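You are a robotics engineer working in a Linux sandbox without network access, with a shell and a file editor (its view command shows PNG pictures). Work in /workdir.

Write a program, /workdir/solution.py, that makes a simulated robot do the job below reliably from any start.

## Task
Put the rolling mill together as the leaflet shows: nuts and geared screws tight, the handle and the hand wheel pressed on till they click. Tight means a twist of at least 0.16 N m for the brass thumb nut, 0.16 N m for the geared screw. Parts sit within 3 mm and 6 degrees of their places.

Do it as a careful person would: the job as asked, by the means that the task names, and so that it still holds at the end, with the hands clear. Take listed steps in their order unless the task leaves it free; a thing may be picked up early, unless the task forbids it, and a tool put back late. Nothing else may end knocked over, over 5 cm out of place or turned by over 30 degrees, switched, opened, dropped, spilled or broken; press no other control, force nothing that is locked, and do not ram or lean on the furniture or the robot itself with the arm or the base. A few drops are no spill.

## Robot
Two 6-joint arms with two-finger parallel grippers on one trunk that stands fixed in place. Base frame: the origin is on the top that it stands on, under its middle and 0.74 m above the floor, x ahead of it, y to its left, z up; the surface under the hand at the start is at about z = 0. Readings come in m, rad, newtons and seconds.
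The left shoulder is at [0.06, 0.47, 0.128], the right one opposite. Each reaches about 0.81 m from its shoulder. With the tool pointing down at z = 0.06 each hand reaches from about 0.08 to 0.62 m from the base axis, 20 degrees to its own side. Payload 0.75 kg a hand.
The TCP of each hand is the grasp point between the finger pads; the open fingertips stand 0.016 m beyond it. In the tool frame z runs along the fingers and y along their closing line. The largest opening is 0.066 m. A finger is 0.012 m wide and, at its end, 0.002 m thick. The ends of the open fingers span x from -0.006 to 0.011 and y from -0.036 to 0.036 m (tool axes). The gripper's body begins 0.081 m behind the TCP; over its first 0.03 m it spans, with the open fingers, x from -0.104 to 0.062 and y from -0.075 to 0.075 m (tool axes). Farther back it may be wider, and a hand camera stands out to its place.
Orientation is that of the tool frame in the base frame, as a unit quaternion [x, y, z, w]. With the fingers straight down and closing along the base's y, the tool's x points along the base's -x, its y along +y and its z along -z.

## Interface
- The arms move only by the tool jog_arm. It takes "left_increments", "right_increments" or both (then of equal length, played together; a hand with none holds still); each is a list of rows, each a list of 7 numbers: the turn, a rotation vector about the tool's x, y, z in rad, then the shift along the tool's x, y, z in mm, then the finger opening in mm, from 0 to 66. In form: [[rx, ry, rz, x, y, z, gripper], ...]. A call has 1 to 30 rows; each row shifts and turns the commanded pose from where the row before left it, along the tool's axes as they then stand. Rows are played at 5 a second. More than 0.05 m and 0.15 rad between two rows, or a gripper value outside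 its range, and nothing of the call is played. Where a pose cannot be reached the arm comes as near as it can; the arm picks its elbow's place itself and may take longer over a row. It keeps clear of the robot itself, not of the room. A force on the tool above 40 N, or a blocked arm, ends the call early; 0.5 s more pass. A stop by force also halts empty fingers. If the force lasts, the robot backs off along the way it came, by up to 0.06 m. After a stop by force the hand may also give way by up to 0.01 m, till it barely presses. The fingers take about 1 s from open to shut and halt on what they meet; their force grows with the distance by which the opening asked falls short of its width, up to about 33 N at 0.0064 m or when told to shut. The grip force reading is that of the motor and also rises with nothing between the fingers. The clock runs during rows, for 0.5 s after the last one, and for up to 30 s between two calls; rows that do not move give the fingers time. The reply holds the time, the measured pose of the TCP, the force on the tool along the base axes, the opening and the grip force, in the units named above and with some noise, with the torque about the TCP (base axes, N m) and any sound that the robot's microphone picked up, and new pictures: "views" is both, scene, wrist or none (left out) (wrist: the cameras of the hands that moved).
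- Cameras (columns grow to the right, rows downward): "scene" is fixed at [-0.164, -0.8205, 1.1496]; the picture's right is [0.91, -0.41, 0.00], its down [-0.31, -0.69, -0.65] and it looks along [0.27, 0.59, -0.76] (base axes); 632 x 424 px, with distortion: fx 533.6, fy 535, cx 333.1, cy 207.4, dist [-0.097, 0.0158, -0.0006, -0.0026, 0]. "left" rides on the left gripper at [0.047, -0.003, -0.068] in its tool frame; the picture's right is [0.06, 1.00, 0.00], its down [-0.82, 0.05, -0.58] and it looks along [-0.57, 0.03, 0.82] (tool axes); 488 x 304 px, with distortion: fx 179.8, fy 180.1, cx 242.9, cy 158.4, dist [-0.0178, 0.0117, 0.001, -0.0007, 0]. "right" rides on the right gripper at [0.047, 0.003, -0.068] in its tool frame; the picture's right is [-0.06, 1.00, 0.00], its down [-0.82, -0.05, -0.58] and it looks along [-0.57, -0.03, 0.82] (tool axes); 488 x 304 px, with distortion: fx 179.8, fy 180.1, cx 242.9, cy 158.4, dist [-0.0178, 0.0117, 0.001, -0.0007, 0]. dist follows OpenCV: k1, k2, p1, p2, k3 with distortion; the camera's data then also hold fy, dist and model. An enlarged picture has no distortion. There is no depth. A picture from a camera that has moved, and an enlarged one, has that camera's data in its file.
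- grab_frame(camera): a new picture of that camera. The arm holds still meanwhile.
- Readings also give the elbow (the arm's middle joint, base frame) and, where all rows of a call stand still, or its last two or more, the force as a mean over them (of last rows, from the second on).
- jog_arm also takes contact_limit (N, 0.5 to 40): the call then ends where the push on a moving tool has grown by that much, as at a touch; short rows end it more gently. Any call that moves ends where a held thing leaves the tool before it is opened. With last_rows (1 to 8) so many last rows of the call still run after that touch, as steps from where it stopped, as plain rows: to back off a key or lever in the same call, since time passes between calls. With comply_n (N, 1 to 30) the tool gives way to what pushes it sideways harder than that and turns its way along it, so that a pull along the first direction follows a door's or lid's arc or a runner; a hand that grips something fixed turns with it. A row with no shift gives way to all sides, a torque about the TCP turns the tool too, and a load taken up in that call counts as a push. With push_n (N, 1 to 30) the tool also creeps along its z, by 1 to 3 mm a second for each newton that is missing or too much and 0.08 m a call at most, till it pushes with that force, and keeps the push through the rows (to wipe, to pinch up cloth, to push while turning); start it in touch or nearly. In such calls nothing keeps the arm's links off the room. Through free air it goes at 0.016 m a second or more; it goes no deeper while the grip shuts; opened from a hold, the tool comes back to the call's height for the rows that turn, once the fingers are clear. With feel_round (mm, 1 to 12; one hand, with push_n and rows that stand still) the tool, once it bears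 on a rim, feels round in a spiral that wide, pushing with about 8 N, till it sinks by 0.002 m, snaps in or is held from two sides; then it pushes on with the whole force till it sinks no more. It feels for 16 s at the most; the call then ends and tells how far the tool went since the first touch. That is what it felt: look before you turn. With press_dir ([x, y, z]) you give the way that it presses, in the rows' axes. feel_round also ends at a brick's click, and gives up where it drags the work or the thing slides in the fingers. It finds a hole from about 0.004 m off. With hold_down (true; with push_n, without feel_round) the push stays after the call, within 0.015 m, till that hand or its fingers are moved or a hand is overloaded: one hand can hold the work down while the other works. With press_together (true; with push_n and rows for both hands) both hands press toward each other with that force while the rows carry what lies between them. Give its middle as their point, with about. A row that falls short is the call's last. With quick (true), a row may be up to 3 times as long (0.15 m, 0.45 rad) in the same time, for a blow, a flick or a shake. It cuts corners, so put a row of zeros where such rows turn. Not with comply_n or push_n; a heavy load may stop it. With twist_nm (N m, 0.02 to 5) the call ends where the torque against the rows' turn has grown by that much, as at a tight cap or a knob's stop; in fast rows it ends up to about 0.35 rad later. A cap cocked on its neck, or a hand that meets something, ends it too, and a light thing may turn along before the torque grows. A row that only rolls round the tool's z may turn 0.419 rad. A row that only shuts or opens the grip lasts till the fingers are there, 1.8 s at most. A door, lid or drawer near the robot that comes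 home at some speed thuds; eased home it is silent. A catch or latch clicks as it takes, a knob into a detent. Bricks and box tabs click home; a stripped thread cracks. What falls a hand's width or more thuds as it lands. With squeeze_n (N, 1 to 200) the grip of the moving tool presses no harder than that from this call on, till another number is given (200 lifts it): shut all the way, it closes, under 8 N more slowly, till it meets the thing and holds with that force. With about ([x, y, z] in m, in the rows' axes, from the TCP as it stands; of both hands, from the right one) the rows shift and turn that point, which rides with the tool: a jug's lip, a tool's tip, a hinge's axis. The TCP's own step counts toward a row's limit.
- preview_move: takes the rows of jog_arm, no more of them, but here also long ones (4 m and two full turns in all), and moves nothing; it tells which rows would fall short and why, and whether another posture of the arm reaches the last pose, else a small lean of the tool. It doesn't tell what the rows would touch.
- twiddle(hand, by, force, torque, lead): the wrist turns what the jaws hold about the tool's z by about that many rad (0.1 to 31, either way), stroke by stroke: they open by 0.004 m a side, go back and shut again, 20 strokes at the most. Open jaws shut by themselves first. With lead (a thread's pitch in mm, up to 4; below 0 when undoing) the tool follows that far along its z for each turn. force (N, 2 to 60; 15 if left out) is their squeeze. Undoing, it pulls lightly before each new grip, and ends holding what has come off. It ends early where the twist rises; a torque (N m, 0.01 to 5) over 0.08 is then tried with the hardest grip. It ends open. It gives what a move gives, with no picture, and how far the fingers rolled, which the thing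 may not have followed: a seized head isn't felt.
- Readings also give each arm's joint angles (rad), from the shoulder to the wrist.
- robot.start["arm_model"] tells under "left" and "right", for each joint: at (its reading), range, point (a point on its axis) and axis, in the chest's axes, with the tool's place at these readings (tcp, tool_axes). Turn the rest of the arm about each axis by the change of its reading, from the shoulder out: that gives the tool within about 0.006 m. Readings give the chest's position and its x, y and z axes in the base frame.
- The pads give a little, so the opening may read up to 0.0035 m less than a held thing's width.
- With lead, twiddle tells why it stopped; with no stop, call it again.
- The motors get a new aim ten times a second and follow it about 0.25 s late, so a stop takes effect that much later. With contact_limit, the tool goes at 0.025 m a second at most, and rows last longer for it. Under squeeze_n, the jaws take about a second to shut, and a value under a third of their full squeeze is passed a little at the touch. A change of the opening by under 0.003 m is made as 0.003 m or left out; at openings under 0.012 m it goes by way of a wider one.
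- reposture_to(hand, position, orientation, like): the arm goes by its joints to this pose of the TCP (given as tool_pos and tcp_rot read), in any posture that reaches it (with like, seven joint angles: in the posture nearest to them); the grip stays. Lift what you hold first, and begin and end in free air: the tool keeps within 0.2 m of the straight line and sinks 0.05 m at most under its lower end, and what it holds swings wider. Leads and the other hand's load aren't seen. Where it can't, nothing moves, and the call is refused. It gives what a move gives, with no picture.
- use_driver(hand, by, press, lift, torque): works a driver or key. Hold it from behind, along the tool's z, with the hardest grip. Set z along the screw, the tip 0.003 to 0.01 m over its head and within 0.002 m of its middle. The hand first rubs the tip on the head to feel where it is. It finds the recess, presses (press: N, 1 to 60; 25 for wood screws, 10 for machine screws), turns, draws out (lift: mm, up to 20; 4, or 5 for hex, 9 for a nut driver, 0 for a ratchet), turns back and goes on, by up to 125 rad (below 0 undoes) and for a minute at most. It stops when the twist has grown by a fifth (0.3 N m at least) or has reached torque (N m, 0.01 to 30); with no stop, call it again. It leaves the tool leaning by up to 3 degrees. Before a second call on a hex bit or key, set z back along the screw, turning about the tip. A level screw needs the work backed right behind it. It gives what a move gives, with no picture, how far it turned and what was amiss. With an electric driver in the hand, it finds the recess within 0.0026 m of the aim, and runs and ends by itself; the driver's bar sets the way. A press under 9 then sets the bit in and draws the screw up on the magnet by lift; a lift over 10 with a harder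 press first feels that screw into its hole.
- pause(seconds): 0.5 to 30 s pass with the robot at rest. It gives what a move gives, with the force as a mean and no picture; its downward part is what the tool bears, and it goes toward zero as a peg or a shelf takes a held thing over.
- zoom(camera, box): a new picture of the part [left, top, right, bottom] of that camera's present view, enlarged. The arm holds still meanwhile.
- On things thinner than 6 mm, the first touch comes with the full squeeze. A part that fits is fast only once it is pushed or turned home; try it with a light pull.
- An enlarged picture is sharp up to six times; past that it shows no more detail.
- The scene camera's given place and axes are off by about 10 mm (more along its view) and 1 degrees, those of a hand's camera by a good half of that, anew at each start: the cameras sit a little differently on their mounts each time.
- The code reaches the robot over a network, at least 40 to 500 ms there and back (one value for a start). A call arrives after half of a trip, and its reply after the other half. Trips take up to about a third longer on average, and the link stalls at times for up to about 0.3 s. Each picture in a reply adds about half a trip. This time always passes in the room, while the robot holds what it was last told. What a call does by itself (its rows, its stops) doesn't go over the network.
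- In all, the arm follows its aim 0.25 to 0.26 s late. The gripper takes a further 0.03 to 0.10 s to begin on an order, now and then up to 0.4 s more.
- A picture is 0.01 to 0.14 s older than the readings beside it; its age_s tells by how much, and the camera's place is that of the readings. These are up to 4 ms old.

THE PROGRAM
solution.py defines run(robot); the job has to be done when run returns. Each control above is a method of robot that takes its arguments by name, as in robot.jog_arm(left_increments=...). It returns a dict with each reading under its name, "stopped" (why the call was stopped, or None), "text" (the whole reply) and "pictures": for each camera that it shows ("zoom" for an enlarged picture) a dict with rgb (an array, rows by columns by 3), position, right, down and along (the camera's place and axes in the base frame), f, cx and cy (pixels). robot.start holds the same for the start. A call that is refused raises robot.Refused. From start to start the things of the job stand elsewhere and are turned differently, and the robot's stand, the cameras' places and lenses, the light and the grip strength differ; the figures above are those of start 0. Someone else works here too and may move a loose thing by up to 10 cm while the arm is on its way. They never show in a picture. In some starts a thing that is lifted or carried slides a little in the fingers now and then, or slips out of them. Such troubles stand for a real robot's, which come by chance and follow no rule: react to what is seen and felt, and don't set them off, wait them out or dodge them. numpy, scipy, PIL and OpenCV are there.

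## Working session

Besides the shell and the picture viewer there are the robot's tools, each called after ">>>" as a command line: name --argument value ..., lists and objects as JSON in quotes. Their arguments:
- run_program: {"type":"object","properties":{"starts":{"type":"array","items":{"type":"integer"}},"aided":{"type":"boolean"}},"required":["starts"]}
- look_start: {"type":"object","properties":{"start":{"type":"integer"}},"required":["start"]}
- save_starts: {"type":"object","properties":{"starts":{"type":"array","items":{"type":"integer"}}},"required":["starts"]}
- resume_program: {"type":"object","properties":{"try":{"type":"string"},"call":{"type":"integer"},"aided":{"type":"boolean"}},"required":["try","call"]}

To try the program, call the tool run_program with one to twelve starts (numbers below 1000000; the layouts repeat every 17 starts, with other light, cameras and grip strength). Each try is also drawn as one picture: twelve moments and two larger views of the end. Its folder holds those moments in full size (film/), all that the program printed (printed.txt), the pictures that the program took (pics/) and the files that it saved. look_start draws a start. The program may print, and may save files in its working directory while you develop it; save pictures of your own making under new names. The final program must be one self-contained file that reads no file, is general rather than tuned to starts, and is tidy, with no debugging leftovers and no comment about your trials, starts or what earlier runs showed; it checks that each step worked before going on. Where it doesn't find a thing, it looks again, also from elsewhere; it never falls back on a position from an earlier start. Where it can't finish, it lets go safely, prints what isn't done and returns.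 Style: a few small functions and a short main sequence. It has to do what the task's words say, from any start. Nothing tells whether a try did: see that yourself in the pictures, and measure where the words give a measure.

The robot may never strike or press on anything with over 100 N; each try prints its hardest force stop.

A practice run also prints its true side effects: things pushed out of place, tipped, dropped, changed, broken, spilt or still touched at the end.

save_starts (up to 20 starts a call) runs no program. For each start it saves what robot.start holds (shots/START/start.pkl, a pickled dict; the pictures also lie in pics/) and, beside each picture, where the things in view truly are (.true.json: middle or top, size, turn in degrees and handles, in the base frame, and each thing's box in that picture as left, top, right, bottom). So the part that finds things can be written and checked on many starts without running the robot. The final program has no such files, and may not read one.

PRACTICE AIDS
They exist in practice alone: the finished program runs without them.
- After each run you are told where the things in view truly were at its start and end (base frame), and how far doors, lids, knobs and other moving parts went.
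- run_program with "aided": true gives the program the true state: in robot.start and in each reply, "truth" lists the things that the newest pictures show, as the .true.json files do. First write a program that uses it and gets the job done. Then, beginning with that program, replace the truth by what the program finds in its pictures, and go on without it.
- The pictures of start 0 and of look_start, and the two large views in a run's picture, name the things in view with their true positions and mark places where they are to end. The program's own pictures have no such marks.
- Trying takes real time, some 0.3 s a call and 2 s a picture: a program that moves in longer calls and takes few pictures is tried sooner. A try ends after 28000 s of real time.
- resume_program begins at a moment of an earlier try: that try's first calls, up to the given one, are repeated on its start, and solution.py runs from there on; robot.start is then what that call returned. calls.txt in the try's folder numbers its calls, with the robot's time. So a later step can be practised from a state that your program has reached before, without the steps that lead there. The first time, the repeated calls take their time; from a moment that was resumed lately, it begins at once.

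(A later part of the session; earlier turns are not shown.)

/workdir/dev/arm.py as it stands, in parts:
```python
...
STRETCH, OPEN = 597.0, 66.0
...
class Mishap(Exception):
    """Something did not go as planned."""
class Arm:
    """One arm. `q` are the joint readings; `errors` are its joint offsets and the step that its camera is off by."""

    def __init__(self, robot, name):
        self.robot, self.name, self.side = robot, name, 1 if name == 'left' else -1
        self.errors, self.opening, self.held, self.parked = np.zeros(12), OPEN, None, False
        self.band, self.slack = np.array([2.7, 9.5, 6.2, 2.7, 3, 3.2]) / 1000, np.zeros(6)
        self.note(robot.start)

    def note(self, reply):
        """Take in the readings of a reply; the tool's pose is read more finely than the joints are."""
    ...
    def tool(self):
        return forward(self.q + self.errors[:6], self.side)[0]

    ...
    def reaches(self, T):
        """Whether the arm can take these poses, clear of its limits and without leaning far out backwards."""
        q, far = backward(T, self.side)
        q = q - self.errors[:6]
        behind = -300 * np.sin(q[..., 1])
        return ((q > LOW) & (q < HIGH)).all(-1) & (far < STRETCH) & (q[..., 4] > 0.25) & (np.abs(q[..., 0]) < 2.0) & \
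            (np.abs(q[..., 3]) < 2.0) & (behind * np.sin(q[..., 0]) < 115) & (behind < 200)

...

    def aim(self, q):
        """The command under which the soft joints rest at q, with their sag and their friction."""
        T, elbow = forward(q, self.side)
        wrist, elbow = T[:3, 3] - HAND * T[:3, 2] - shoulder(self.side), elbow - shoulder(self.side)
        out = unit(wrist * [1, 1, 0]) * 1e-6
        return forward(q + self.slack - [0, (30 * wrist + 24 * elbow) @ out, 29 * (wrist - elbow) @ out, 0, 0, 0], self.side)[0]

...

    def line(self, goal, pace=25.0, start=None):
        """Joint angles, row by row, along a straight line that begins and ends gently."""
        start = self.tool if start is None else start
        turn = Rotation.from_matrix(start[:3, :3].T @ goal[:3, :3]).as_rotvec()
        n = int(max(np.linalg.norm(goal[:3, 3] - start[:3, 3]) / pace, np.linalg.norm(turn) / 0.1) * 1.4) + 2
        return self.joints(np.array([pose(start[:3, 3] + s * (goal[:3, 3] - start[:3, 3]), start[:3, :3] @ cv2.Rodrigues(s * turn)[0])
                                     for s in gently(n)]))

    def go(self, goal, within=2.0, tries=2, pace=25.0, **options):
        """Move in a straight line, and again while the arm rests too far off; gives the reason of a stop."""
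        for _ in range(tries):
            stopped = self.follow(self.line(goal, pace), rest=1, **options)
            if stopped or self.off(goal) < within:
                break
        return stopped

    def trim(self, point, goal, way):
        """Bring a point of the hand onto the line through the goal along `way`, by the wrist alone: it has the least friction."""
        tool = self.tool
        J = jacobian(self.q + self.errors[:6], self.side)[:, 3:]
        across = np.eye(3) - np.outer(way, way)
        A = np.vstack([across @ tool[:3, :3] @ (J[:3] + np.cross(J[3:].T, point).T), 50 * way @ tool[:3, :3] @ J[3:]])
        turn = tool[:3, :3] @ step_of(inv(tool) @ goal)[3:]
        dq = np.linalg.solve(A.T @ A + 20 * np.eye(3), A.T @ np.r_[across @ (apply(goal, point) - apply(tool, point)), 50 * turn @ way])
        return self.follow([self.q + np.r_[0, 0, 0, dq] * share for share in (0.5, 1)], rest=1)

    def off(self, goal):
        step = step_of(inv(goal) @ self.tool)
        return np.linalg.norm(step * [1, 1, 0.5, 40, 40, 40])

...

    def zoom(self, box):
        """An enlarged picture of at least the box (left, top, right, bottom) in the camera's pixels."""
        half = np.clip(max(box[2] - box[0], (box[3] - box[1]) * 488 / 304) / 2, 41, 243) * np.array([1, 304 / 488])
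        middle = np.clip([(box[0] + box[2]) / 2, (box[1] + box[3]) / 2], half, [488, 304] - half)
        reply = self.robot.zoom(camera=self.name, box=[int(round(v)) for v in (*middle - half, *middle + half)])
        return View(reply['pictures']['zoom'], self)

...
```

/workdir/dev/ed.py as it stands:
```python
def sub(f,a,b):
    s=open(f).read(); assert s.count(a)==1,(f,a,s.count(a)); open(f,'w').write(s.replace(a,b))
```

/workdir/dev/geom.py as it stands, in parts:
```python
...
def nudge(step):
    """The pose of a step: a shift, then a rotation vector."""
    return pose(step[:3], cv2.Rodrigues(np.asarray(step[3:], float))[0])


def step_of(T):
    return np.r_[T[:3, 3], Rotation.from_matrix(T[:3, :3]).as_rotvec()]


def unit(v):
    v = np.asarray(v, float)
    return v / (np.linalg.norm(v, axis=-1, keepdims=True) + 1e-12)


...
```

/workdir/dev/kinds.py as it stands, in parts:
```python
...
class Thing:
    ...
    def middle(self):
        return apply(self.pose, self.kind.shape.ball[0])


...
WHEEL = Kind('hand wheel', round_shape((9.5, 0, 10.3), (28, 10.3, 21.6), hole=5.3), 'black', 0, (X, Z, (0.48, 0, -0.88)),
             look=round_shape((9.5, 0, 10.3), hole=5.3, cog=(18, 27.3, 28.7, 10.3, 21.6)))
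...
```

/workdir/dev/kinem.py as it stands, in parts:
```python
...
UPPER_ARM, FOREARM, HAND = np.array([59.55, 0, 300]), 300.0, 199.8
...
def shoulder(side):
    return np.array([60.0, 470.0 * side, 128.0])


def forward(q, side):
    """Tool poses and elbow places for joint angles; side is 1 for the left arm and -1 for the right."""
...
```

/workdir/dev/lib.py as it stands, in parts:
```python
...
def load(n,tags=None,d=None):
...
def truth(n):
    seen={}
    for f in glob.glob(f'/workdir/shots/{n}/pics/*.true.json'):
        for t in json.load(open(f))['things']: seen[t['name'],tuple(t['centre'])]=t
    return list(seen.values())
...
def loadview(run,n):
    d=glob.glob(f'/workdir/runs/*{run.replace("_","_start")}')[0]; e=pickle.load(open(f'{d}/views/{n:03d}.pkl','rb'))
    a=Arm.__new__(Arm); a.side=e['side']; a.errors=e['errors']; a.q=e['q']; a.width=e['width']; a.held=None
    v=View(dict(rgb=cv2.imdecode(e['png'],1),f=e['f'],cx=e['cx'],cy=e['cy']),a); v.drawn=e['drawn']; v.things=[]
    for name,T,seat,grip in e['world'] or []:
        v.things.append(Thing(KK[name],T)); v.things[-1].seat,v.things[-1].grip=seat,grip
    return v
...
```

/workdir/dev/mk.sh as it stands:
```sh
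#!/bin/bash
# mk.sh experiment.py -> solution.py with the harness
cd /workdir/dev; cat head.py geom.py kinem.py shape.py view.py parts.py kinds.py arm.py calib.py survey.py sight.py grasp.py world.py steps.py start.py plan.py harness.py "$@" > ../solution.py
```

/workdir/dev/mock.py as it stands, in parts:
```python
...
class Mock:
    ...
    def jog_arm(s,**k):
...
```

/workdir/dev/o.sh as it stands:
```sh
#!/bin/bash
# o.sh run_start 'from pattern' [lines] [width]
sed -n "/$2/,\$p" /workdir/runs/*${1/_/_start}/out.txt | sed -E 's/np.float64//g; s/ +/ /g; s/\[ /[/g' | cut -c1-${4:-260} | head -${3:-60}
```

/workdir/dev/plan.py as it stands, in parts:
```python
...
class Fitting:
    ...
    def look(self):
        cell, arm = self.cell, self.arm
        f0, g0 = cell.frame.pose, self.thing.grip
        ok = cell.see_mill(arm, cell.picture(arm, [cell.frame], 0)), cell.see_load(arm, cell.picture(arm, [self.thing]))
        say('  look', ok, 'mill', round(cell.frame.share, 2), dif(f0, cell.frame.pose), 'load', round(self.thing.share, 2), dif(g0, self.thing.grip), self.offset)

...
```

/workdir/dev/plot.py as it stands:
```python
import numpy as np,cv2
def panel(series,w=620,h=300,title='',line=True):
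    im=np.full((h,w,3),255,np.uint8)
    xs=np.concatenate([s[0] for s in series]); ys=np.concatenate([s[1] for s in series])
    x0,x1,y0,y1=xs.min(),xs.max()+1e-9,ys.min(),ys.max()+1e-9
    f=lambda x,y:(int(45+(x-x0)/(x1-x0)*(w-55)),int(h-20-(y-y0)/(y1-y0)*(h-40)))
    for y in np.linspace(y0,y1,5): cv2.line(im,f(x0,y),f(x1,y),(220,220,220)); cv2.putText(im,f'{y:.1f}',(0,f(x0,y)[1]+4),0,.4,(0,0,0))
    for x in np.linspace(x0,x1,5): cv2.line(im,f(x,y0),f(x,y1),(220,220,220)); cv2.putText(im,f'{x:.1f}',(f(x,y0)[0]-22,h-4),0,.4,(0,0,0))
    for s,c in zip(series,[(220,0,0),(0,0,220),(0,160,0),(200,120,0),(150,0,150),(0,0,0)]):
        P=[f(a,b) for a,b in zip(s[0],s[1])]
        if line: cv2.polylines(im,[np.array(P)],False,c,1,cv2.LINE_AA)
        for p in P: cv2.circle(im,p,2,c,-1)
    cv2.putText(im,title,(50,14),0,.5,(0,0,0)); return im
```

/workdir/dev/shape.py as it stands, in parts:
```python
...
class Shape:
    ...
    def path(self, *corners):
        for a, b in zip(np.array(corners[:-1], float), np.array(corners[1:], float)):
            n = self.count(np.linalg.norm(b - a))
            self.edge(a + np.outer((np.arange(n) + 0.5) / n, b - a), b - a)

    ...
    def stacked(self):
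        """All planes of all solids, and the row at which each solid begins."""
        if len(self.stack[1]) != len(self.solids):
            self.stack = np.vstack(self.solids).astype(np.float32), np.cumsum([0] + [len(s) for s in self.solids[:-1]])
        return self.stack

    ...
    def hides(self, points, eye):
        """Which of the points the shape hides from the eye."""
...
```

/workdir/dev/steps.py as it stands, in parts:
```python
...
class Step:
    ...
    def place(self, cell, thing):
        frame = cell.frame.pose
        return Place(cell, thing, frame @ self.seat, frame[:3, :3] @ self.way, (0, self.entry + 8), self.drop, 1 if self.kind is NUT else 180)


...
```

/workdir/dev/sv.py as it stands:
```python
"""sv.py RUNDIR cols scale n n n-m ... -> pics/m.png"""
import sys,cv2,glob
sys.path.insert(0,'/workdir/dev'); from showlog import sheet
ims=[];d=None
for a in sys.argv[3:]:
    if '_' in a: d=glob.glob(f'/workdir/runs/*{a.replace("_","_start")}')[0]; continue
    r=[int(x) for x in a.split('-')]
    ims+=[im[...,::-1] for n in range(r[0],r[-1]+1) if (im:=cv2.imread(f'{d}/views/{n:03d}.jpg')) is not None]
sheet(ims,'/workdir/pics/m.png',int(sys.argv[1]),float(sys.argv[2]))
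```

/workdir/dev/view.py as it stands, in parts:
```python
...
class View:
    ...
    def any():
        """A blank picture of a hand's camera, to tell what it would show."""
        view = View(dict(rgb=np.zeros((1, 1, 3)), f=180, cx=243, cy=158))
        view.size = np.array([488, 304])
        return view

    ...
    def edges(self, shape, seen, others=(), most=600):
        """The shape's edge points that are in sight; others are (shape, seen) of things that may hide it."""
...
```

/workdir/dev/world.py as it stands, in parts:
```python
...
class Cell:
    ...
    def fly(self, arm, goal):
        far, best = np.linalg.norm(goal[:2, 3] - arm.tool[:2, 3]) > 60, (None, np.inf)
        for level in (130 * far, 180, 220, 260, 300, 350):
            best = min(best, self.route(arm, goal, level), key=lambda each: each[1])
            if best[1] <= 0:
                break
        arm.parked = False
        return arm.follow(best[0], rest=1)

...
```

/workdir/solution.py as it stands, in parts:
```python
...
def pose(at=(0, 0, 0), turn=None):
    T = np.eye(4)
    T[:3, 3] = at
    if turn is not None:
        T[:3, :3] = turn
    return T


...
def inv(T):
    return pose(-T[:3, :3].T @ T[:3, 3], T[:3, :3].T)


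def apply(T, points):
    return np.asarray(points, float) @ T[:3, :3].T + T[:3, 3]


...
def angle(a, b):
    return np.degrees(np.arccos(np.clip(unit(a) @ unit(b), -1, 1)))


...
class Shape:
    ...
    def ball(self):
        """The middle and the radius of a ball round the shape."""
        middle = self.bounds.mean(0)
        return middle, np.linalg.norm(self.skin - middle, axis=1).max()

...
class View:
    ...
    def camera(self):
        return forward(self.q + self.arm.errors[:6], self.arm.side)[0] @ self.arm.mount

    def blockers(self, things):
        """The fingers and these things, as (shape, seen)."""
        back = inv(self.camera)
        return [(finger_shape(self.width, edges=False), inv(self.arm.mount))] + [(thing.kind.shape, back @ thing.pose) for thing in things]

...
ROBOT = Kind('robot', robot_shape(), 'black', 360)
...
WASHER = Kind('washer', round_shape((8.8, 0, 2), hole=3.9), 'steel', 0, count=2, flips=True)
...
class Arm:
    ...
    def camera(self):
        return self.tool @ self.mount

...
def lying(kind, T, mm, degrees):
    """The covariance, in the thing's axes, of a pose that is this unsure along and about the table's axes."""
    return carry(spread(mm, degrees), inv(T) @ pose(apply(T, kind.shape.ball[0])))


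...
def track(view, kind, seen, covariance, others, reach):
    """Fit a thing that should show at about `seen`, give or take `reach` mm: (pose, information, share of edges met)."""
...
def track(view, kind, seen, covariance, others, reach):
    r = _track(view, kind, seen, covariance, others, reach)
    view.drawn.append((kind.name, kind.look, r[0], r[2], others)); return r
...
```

```bash
cd /workdir/dev; cat sag4.py; ls ../runs/019_start0; cat ../runs/019_start0/printed.txt | tail -20 | cut -c1-400; python3 - <<'E'
import pickle
f=open('/workdir/runs/019_start0/jogs.pkl','rb')
n=0
while True:
    try: e=pickle.load(f)
    except EOFError: break
    if 'push_n' in e[2] and n<1: print(e[3].keys()); print(e[3]['text']); n+=1
E
```

```text
from lib import *
import collections
from plot import panel
D=pickle.load(open('/tmp/D.pkl','rb'))
cnt=collections.Counter(d['seg'] for d in D); D=[d for d in D if cnt[d['seg']]>=8]; keys=sorted({d['seg'] for d in D}); K=len(keys)
A=[];b=[];free=[]
for d in D:
    T,el=forward(d['q'],d['side']); w=T[:3,3]-HAND*T[:3,2]; sh=shoulder(d['side']); u=unit((w-sh)*[1,1,0]); F=np.zeros((6,9)); J=d['J']
    F[1,0]=(w-sh)@u/1000; F[1,1]=(el-sh)@u/1000; F[1,2]=T[:3,2]@u; F[2,3]=(w-el)@u/1000; F[2,4]=T[:3,2]@u
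    ax=T[:3,:3]@J[3:]; F[3,5]=ax[:,3]@np.cross(T[:3,2],-Z); F[4,6]=ax[:,4]@np.cross(T[:3,2],-Z)
    Ad=np.zeros((6,6)); Ti=inv(T)@d['anchor']; Ad[:3,:3]=Ad[3:,3:]=Ti[:3,:3]; Ad[:3,3:]=np.cross(Ti[:3,3],Ti[:3,:3],axis=0)
    O=np.zeros((6,6*K)); k=keys.index(d['seg']); O[:,6*k:6*k+6]=np.linalg.solve(J,Ad)
    cs=d['cs']; s=np.zeros(6)
    for a,c in zip(cs,cs[1:]): s=np.clip(s+(c-a)/np.array([3,10,6,3,4,4])*1000,-1,1)
    moved=(np.abs(d['q']-d['q0'])>.002)&(np.abs(s)>.99); d['s']=s; d['moved']=moved
    F[1,7]=s[1]*F[1,0]; F[2,8]=s[2]*F[2,3]
    A.append(np.c_[F,np.diag(s),O]); b.append(d['e']); free.append(moved)
A=np.array(A);b=np.array(b); free=np.array(free); W=free*1.+.02
for it in range(5):
    x=np.linalg.lstsq((A*W[...,None]).reshape(-1,A.shape[2]),(b*W).ravel(),rcond=None)[0]; res=b-A@x; W=(free+.02)/np.sqrt(1+(res/.002)**2)
print('grav',1000*x[:9],'band',1000*x[9:15]); print('res mad',[round(1480*np.median(abs(res[free[:,j],j])),1) for j in range(6)],free.sum(0))
for k,key in enumerate(keys):
    m=np.array([d['seg']==key for d in D]); d=D[m.argmax()]; S=np.array([d['s'] for d in D])[m]*free[m]
    db=(res[m]*S).sum(0)/(S*S).sum(0); rr=res[m]-db*S
    if m.sum()>25: print(d['run'],d['side'],m.sum(),'band+',1000*db,'res',np.array([1480*np.median(abs(rr[free[m][:,j],j])) for j in range(6)]))
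# residual against size of the move
dq=np.array([d['q']-d['q0'] for d in D]); S=np.array([d['s'] for d in D])
for j in range(5):
    print(j,[f'{1000*np.mean((res*S)[m,j]):.1f}/{1000*np.std((res*S)[m,j]):.1f}' for lo,hi in ((.002,.005),(.005,.015),(.015,.05),(.05,.2),(.2,3)) if (m:=free[:,j]&(abs(dq[:,j])>lo)&(abs(dq[:,j])<hi)).any()])
calls.txt
cp_10.pkl
cp_11.pkl
cp_12.pkl
cp_mishap.pkl
cp_special.pkl
film
film.png
jogs.pkl
out.txt
pics
printed.txt
solution.py
views
dict_keys(['stopped', 'text', 'time', 'left_tool_pos', 'left_tcp_rot', 'left_ft_force', 'left_mean force', 'left_wrist_torque', 'left_grip_width', 'left_finger_force', 'left_joint angles', 'left_elbow', 'right_tool_pos', 'right_tcp_rot', 'right_ft_force', 'right_mean force', 'right_wrist_torque', 'right_grip_width', 'right_finger_force', 'right_joint angles', 'right_elbow', "right joints allow a turn about the tool's z of", 'the right tool went since the first touch', 'chest position', 'chest axes', 'stopped in row 2 (right hand)'])
time: 77.1
left_tool_pos: [0.3058, 0.3935, 0.2862]
left_tcp_rot: [0.002, 0.997, -0.005, -0.083]
left_ft_force: [0.0, -0.4, -0.2]
left_mean force: [-0.05, -0.03, 0.06]
left_wrist_torque: [-0.03, -0.03, 0.0]
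left_grip_width: 0.0659
left_finger_force: 0.1
left_joint angles: [0.26, -0.22, 0.0, 1.625, 0.054, 1.894, 0.269]
left_elbow: [0.0531, 0.4718, 0.4341]
right_tool_pos: [0.2784, 0.0524, 0.1508]
right_tcp_rot: [-0.688, 0.71, 0.084, 0.123]
right_ft_force: [0.0, -1.6, 1.2]
right_mean force: [0.51, 2.96, 2.48]
right_wrist_torque: [0.07, -0.03, -0.05]
right_grip_width: 0.0151
right_finger_force: 32.8
right_joint angles: [1.152, 0.555, 0.0, 1.049, 0.066, 1.246, -0.4]
right_elbow: [0.1448, -0.2792, 0.352]
right joints allow a turn about the tool's z of: [3.316, -2.618]
the right tool went since the first touch: [-0.0005, -0.0004, -0.0275]
chest position: [0.0001, 0.0, 0.1279]
chest axes: [[1.0, 0.0, 0.0], [0.0, 1.0, 0.0], [0.0, 0.0, 1.0]]
stopped in row 2 (right hand): it sank and bears again, or is held from two sides; the commanded pose is now the measured one
```

```bash
cd /workdir/dev; ls /tmp/D.pkl && python3 sag4.py 2>&1 | cut -c1-200 | head -24; python3 sv.py 3 0.7 019_0 12-17
```

```text
/tmp/D.pkl
grav [-34.24 -21.62  -7.2  -30.61  -0.01  -9.26  -1.65  28.19 -12.72] band [ 2.05  0.98 10.68  1.92  2.88  2.71]
res mad [np.float64(1.8), np.float64(3.6), np.float64(4.5), np.float64(2.6), np.float64(4.4), np.float64(3.8)] [274 392 511 384 544 421]
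018_start0 -1 91 band+ [-0.02 -0.98  2.1  -0.02  0.55  0.34] res [2.57 3.44 4.02 2.72 4.33 3.46]
018_start4 -1 30 band+ [ 1.14  0.65  0.59 -0.48 -0.34  1.36] res [2.13 1.91 3.8  2.98 3.33 2.6 ]
018_start4 1 58 band+ [-0.38 -1.34 -2.7  -0.21 -0.95  0.22] res [1.27 5.15 4.72 2.04 4.59 4.11]
018_start7 -1 65 band+ [-0.05  0.57 -0.43  0.47  1.17 -0.41] res [2.52 2.98 4.18 3.51 3.64 4.1 ]
018_start9 -1 29 band+ [-1.15 -1.57 -0.65  0.61 -0.48  1.1 ] res [1.54 4.3  3.03 2.64 2.94 4.8 ]
019_start4 1 113 band+ [ 0.18 -0.68 -1.65 -0.16  0.16 -0.33] res [1.65 4.21 4.71 2.2  5.39 2.87]
019_start7 -1 34 band+ [0.32 0.4  0.55 0.17 0.92 0.34] res [1.61 4.94 6.5  2.88 6.04 2.9 ]
019_start9 -1 48 band+ [ 0.98  2.08 -2.64  3.6  -1.1  -0.39] res [1.75 3.39 4.34 6.75 4.28 3.68]
0 ['0.9/2.3', '0.1/1.8', '-0.5/2.4', '-0.6/2.1', '-0.1/2.7']
1 ['-3.5/7.0', '-1.6/6.1', '0.2/5.7', '-0.1/3.6', '-0.5/4.2']
2 ['2.2/7.7', '0.5/6.6', '-0.7/6.3', '-0.6/5.1', '0.3/6.6']
3 ['0.2/5.3', '0.2/4.8', '1.9/8.8', '-0.2/5.1', '0.4/2.3']
4 ['-0.0/3.6', '0.1/4.9', '0.1/5.6', '0.0/4.4', '0.2/4.6']
```

View /workdir/pics/m.png

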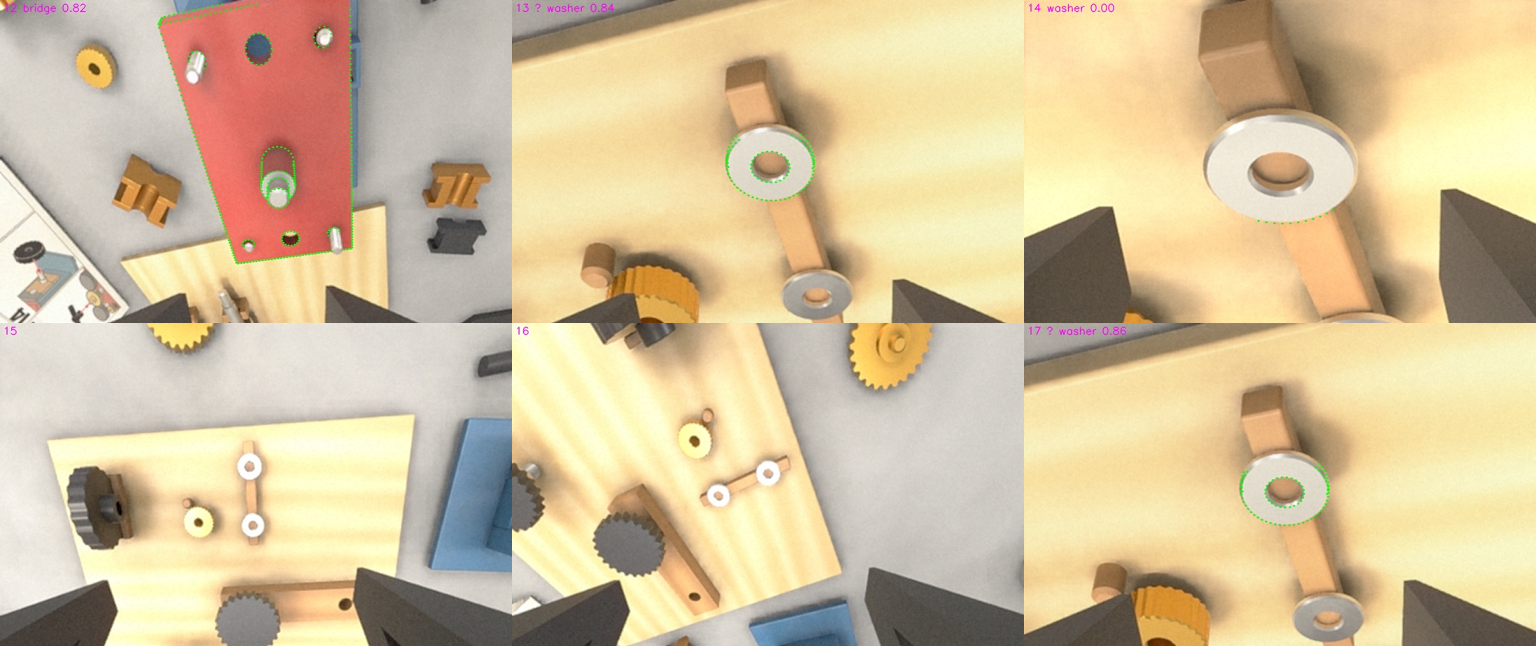

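```bash
cd /workdir/dev; grep -c "else 3.5" ../runs/019_start0/solution.py; python3 - <<'E'
from lib import *
v=loadview('019_0',14)
w=min([t for t in v.things if t.kind is WASHER],key=lambda t:np.linalg.norm(apply(inv(v.camera),t.middle)[:2]))
print(w.pose[:3,3], angle(w.pose[:3,2],Z))
others=v.blockers([t for t in v.things if t is not w and t.kind is not ROBOT and np.linalg.norm(t.middle-w.middle)<t.kind.shape.ball[1]+60])
s,_,sh=track(v,WASHER,inv(v.camera)@w.pose,lying(WASHER,w.pose,(3,3,.8),3),others,9); print(sh,(v.camera@s)[:3,3])
E
grep -n "confirm" ../runs/019_start4/out.txt | cut -c1-150
```

```text
1
[ 279.25 -196.48   16.75] 0.04046199767109056
1.0 [ 279.87 -195.29   16.8 ]
13:[26 49s v7]   confirm True 0.92 [0.88 0.41 0.43] 1.1
26:[50 102s v14]   confirm True 0.77 [ 0.13  0.25 -0.19] 0.5
39:[74 152s v21]   confirm True 0.62 [ 0.86  0.66 -0.12] 0.2
53:[99 204s v28]   confirm True 0.93 [-0.54 -0.17  0.15] 0.7
67:[122 254s v35]   confirm True 0.94 [ 0.41 -0.36 -0.2 ] 1.0
81:[147 301s v42]   confirm True 0.63 [-1.52 -0.48 -0.32] 0.6
96:[172 347s v49]   confirm True 0.8 [-0.12 -0.47  5.4 ] 2.4
```

```bash
cd /workdir/dev; ./mk.sh x1.py; diff ../runs/019_start0/solution.py ../solution.py | head -60; ./o.sh 019_0 'PLAN washer' 6; ./o.sh 019_4 'PLAN pressure' 34 200
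```

```text
[42 83s v12] PLAN washer [237. -196. 18.] right 3.1 w 18 tilt 23 23 drop 7.0 direct
[44 92s v13] identify washer ('washer', 0.84, array([-0.13, 0.67, -0.15]), 1)
[46 95s v14] MISHAP the washer is not where it was [227. -193. 52.]
[52 106s v16] search 0 [('washer', [237.0, -196.0, 18.0], (1.0), 0)]
[52 106s v16] PLAN washer [237. -196. 18.] right 3.2 w 18 tilt 23 23 drop 7.0 direct
[54 114s v17] identify washer ('washer', 0.86, array([0.17, 0.68, -0.14]), 1)
[147 301s v42] PLAN pressure block [459. 71. 9.] left 1.2 w 29.2 tilt 8 7 drop 9.333333333333334 direct
[150 311s v43] identify pressure block ('pressure block', 0.82, array([0.55, -0.81, 0.09]), 0)
[154 318s v44] at part 0.85 [-0.6 -0. -0.2 -0. 0. 0.3] [-0.4 -1.5 -1. ]
[155 320s v44] gripped 28.5 of 29.2 force 33.1
[157 322s v45] in hand True 0.89 28.5 [0.1 -0. 0.2 0. -0. -0.3]
[161 329s v47] look (True, True) mill 0.5 [-0.9 -0.1 0.7 0.2 -0. 0.1] load 0.89 [0. 0.1 -0. -0.4 -0.1 0. ] [-0.13 1. 36.9 ]
[162 332s v47] near [-1.07 -0.13 28.45] 0.14
[163 333s v47] trim [0.02 -0.44 29.65] 0.18
[164 335s v47] trim [2.04 1.42 29.97] 0.76
[165 337s v47] down [0.62 0.39 22.16] entry 27 [2.2 -4.4 -0.6]
[166 339s v47] lower [0.54 0.57 11.64] to 9.333333333333334 [-0.2 -0.3 0.8]
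[167 340s v47] lower [0.62 -0.03 11.24] to 9.333333333333334 [-2.1 5.6 2.2]
[172 347s v49] confirm True 0.8 [-0.12 -0.47 5.4 ] 2.4
[172 347s v49] checkpoint 6
[172 347s v49] cpu 2.2
[172 347s v49] PLAN pressure block [202. 477. 9.] left 1.4 w 44 tilt 0 0 drop 0.0 [170. 0. 0.]
[175 360s v50] identify pressure block ('pressure block', 0.75, array([1.26, 0.73, 0.16]), 1)
[177 363s v51] MISHAP the pressure block is not where it was [218. 473. 46.]
[183 373s v53] search 0 [('pressure block', [272.0, 539.0, 9.0], (0.76), 0)]
[183 373s v53] PLAN pressure block [272. 539. 9.] left 3.7 w 29.2 tilt 30 30 drop 9.333333333333334 direct
[184 379s v53] > jog_arm stops so far: 1, the hardest at 40 N stopped in row 7 (left hand): the force on the tool passed its limit at 40 N (the readings are from after the stop); the commanded pose is
[185 379s v54] identify pressure block ('pressure block', 0.85, array([0.41, -0.17, 0.08]), 0)
[186 382s v54] > jog_arm stops so far: 2, the hardest at 40 N stopped in row 8 (left hand): the force on the tool passed its limit at 40 N (the readings are from after the stop); the commanded pose is
[188 386s v55] > jog_arm stops so far: 3, the hardest at 40 N stopped in row 11 (left hand): the force on the tool passed its limit at 40 N (the readings are from after the stop); the commanded pose i
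[188 386s v55] at part 0.89 [87.3 -15.1 -65. -4. -11. 46.3] [2.9 -1.3 -0.7]
[188 386s v55] MISHAP the hand does not get to the pressure block [255. 505. 122.]
[193 394s v56] > jog_arm stops so far: 4, the hardest at 51 N stopped in row 6 (left hand): the force on the tool passed its limit at 51 N (the readings are from after the stop); the commanded pose is
[194 394s v57] search 0 [('pressure block', [272.0, 539.0, 9.0], (0.57), 0)]
[194 394s v57] PLAN pressure block [272. 539. 9.] left 3.7 w 29.2 tilt 30 30 drop 9.333333333333334 direct
[195 400s v57] > jog_arm stops so far: 5, the hardest at 51 N stopped in row 5 (left hand): the force on the tool passed its limit at 40 N (the readings are from after the stop); the commanded pose is
[196 400s v58] identify pressure block ('pressure block', 0.9, array([-0.08, 0.34, 0.13]), 1)
[197 403s v58] > jog_arm stops so far: 6, the hardest at 51 N stopped in row 6 (left hand): the force on the tool passed its limit at 40 N (the readings are from after the stop); the commanded pose is
[199 407s v59] > jog_arm stops so far: 7, the hardest at 51 N stopped in row 15 (left hand): the force on the tool passed its limit at 40 N (the readings are from after the stop); the commanded pose i
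[199 407s v59] at part 0.86 [41.7 -42.3 -63.6 -2.1 -6.8 18.5] [-0.7 0.4 -1.1]
```

```bash
cd /workdir/dev; python3 - <<'E'
from lib import *
v=loadview('019_0',14)
w=min([t for t in v.things if t.kind is WASHER],key=lambda t:abs(t.middle[0]-237))
print(w.pose.round(2))
near=[t for t in v.things if t is not w and t.kind is not ROBOT and np.linalg.norm(t.middle-w.middle)<t.kind.shape.ball[1]+60]
others=v.blockers(near); seen=inv(v.camera)@w.pose
print(len(v.edges(WASHER.look,seen)[0]))
for n,o in zip(['fingers']+[t.kind.name for t in near],others): print(n,len(v.edges(WASHER.look,seen,[o])[0]))
s,_,sh=track(v,WASHER,seen,lying(WASHER,w.pose,(3,3,.8),3),others,9); print(sh,(v.camera@s).round(2))
E
```

```text
[[   0.17   -0.99   -0.01  237.31]
 [   0.99    0.17   -0.01 -195.69]
 [   0.01   -0.01    1.     16.69]
 [   0.      0.      0.      1.  ]]
114
fingers 114
parts board 114
washer 114
hand wheel 11
thumb nut 114
0.0 [[   0.17   -0.99   -0.01  237.31]
 [   0.99    0.17   -0.01 -195.69]
 [   0.01   -0.01    1.     16.69]
 [   0.      0.      0.      1.  ]]
```

```bash
cd /workdir/dev; python3 - <<'E'
from lib import *
v=loadview('019_0',14)
w=min([t for t in v.things if t.kind is WASHER],key=lambda t:abs(t.middle[0]-237))
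h=[t for t in v.things if t.kind is WHEEL][0]
print(h.pose.round(2),h.middle,v.camera[:3,3]); print([t for t in truth(0) if 'wheel' in t['name']])
P=apply(w.pose,WASHER.look.points[:3]); e=apply(inv(h.pose),v.camera[:3,3]); p=apply(inv(h.pose),P); print(e,p,WHEEL.shape.hides(p,e))
pl,st=WHEEL.shape.stacked(); print(pl.round(2),st)
E
```

```text
[[   0.2     0.     -0.98  215.78]
 [   0.     -1.     -0.   -186.97]
 [  -0.98   -0.     -0.2    32.38]
 [   0.      0.      0.      1.  ]] [ 205.2  -187.03   30.21] [ 159.74 -172.7    91.34]
[]
[-69.   -14.59  42.97] [[ 19.78   0.09 -18.92]
 [ 19.59   0.03 -17.93]
 [ 19.4    0.08 -16.95]] [ True  True  True]
[[  1.     0.     0.    -9.12]
 [  0.87   0.5    0.    -9.12]
 [  0.5    0.87   0.    -9.12]
 [  0.     1.     0.    -9.12]
 [ -0.5    0.87   0.    -9.12]
 [ -0.87   0.5    0.    -9.12]
 [ -1.     0.     0.    -9.12]
 [ -0.87  -0.5   -0.    -9.12]
 [ -0.5   -0.87  -0.    -9.12]
 [ -0.    -1.    -0.    -9.12]
 [  0.5   -0.87   0.    -9.12]
 [  0.87  -0.5    0.    -9.12]
 [  0.     0.     1.   -10.3 ]
 [ -0.    -0.    -1.     0.  ]
 [  1.     0.     0.   -26.88]
 [  0.87   0.5    0.   -26.88]
 [  0.5    0.87   0.   -26.88]
 [  0.     1.     0.   -26.88]
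 [ -0.5    0.87   0.   -26.88]
 [ -0.87   0.5    0.   -26.88]
 [ -1.     0.     0.   -26.88]
 [ -0.87  -0.5   -0.   -26.88]
 [ -0.5   -0.87  -0.   -26.88]
 [ -0.    -1.    -0.   -26.88]
 [  0.5   -0.87   0.   -26.88]
 [  0.87  -0.5    0.   -26.88]
 [  0.     0.     1.   -21.6 ]
 [ -0.    -0.    -1.    10.3 ]] [ 0 14]
```

```bash
cd /workdir/dev; mkdir -p old; cp *.py old/; python3 - <<'E'
from ed import sub
f='arm.py'
sub(f,'''        self.errors, self.opening, self.held, self.parked = np.zeros(12), OPEN, None, False
        self.band, self.slack = np.array([2.7, 9.5, 6.2, 2.7, 3, 3.2]) / 1000, np.zeros(6)
''','''        self.errors, self.slack, self.opening, self.parked = np.zeros(12), np.zeros(6), OPEN, False
        self.held, self.hold, self.bumps, self.rear = None, 0.0, 0, 200.0
''')
sub(f,'''"""One arm. `q` are the joint readings; `errors` are its joint offsets and the step that its camera is off by."""''',
'''"""One arm. `q` are the joint readings, `errors` its joint offsets and the step that its camera is off by, `slack` how
    far the command leads the joints, `hold` the width of what is held and `rear` the room behind the shoulder."""''')
sub(f,"(behind * np.sin(q[..., 0]) < 115) & (behind < 200)","(behind * np.sin(q[..., 0]) < self.rear) & (behind < 200)")
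s=open(f).read()
a=s.index('    def aim(self, q):'); b=s.index('    def line(self')
s=s[:a]+'''    def softness(self, q):
        """How far each joint sags at q, and how far its friction lets it rest from its command."""
        T, elbow = forward(q, self.side)
        wrist = T[:3, 3] - HAND * T[:3, 2] - shoulder(self.side)
        wrist, elbow = np.array([wrist, elbow - shoulder(self.side)]) @ unit(wrist * [1, 1, 0]) / 1000
        return np.array([[0, 34 * wrist + 22 * elbow, 30 * (wrist - elbow), 0, 0, 0], [2.3, 1 + 27 * wrist, 7, 2.2, 3, 3]]) / 1000

    def aim(self, q):
        """The command under which the soft joints rest at q."""
        return forward(q + self.slack - self.softness(q)[0], self.side)[0]

    def rows(self, path):
        rows, last, aim = [], self.q, self.aim(self.q)
        for q in path:
            band = self.softness(q)[1]
            self.slack = np.clip(self.slack + 10 * (q - last), -band, band)
            step = step_of(inv(aim) @ self.aim(q))
            parts = int(max(np.linalg.norm(step[:3]) / 48, np.linalg.norm(step[3:]) / 0.145)) + 1
            for k in range(parts):
                back = nudge(step * k / parts)[:3, :3].T
                rows.append([*step[3:] / parts, *back @ step[:3] / parts])
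            last, aim = q, self.aim(q)
        return rows

    def jog(self, rows, **options):
        """Play rows of turns and shifts; whether one of the options stopped them."""
        rows = [[float(v) for v in row] + [float(np.clip(self.opening, 0, OPEN))] for row in rows]
        for first in range(0, len(rows), 30):
            stopped = self.note(self.robot.jog_arm(**{self.name + '_increments': rows[first:first + 30]}, **options))['stopped']
            if stopped or 'push_n' in options:
                self.slack = np.zeros(6)
            if self.held and self.width < self.hold - 4:
                raise Mishap(f'the {self.held.kind.name} slipped out of the fingers')
            if stopped and not {'contact_limit', 'push_n', 'twist_nm'} & set(options):
                self.bumps += 1
                raise Mishap(f'the {self.name} arm was stopped: {stopped}')
            if stopped:
                return True
        return False

    def follow(self, path, touching=False, **options):
        """Go through these joint angles. Where the arm rests short of them in free air, its sag was misjudged."""
        stopped = self.jog(self.rows(path) + [np.zeros(6)], **options)
        if not stopped:
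            band = np.inf if touching else self.softness(self.q)[1]
            self.slack = np.clip(self.slack + path[-1] - self.q, -band, band)
        return stopped

'''+s[b:]
a=s.index('    def trim('); b=s.index('    def off(')
s=s[:a]+s[b:]
s=s.replace('''rests too far off; gives the reason of a stop."""''','''rests too far off; whether it was stopped."""''').replace("self.follow(self.line(goal, pace), rest=1, **options)","self.follow(self.line(goal, pace), **options)")
s=s.replace('''    def zoom(self, box):''','''    def roll(self, turn, pace, **options):
        """Turn the hand about its own axis, by at most `pace` rad a row; whether it was stopped."""
        n = int(abs(turn) / pace) + 1
        return self.jog([[0, 0, turn / n, 0, 0, 0]] * n, **options)

    def push(self, force, way, rows=2, **options):
        """Press along a direction of the base frame; whether something snapped into place."""
        self.jog([np.zeros(6)] * rows, push_n=force, press_dir=[float(v) for v in way @ self.tool[:3, :3]], **options)
        return any(line.startswith('heard') and ('snap' in line or 'click' in line) for line in self.reply['text'].splitlines())

    def zoom(self, box):''')
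open(f,'w').write(s)
sub('world.py',"return arm.follow(best[0], rest=1)","arm.follow(best[0])")
E
grep -h "heard" ../runs/01[6789]_start*/out.txt | cut -c1-120 | head; python3 - <<'E'
import pickle,glob
for p in glob.glob('/workdir/runs/01[6789]_start*/jogs.pkl'):
    f=open(p,'rb')
    while True:
        try: e=pickle.load(f)
        except Exception: break
        t=e[3].get('text','')
        if 'heard' in t or 'left the' in t or 'leaves' in t: print(p[14:26],e[0],[l for l in t.splitlines() if 'heard' in l or 'stopped' in l],e[3].get('heard'))
E
```

```text
[154 331s v44]    > jog_arm heard: snap
[108 210s v32]    > twiddle heard: thud fingers rolled: 0.0 strokes: 0 stopped: the jaws are shut, and hold nothing
018_start7/j 108 ['heard: thud', 'stopped: the jaws are shut, and hold nothing'] thud
018_start4/j 154 ['heard: snap'] snap
019_start0/j 12 ['stopped in row 7 (right hand): the held thing left the tool; the commanded pose is now the measured one'] None
```

```bash
cd /workdir/dev; ./o.sh 019_0 'PLAN' 16 230; grep -l "slipped" ../runs/*/out.txt
```

```text
[0 0s v0] PLAN bridge [430. -156. 29.] right 0.7 w 16.1 tilt 15 15 drop 0.0 direct
[3 8s v1] identify bridge ('bridge', 0.86, array([-0.21, 0.11, 0.22]), 0)
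[8 17s v2] at part 0.9 [0.3 -1.4 1.7 0.2 -0.1 -0. ] [1.1 2.4 -0.4]
[9 18s v2] gripped 15.1 of 16.1 force 33.1
[11 21s v3] in hand True 0.9 15.1 [0.3 -0.2 -0.1 -0.2 -0.6 0.2]
[12 23s v3] > jog_arm stopped in row 7 (right hand): the held thing left the tool; the commanded pose is now the measured one
[12 23s v3] MISHAP the bridge slipped out of the fingers [434. -156. 203.]
[18 38s v5] search 0 [('bridge', [434.0, -154.0, 29.0], (0.92), 0)]
[18 38s v5] PLAN bridge [434. -154. 29.] right 0.7 w 16.1 tilt 15 15 drop 0.0 direct
[20 43s v6] identify bridge ('bridge', 0.88, array([0.08, -0.03, 0.12]), 0)
[25 51s v7] at part 0.89 [0.8 0.7 1.3 -0.6 0.1 0.6] [-3.9 -3.2 1.3]
[26 53s v7] gripped 15.1 of 16.1 force 33.0
[28 55s v8] in hand True 0.89 15.1 [0.3 0.1 0.1 -0.1 0.6 -0.3]
[32 63s v10] look (False, True) mill 0.0 [0. 0. 0. 0. 0. 0.] load 0.9 [0.2 -0.2 -3.7 -0.4 0. 0.7] [-0.79 -1.23 35.95]
[33 66s v10] near [-0.95 0.96 31.51] 0.38
[34 67s v10] trim [0.44 0.1 31.29] 0.24
../runs/016_start0/out.txt
../runs/017_start9/out.txt
../runs/019_start0/out.txt
```

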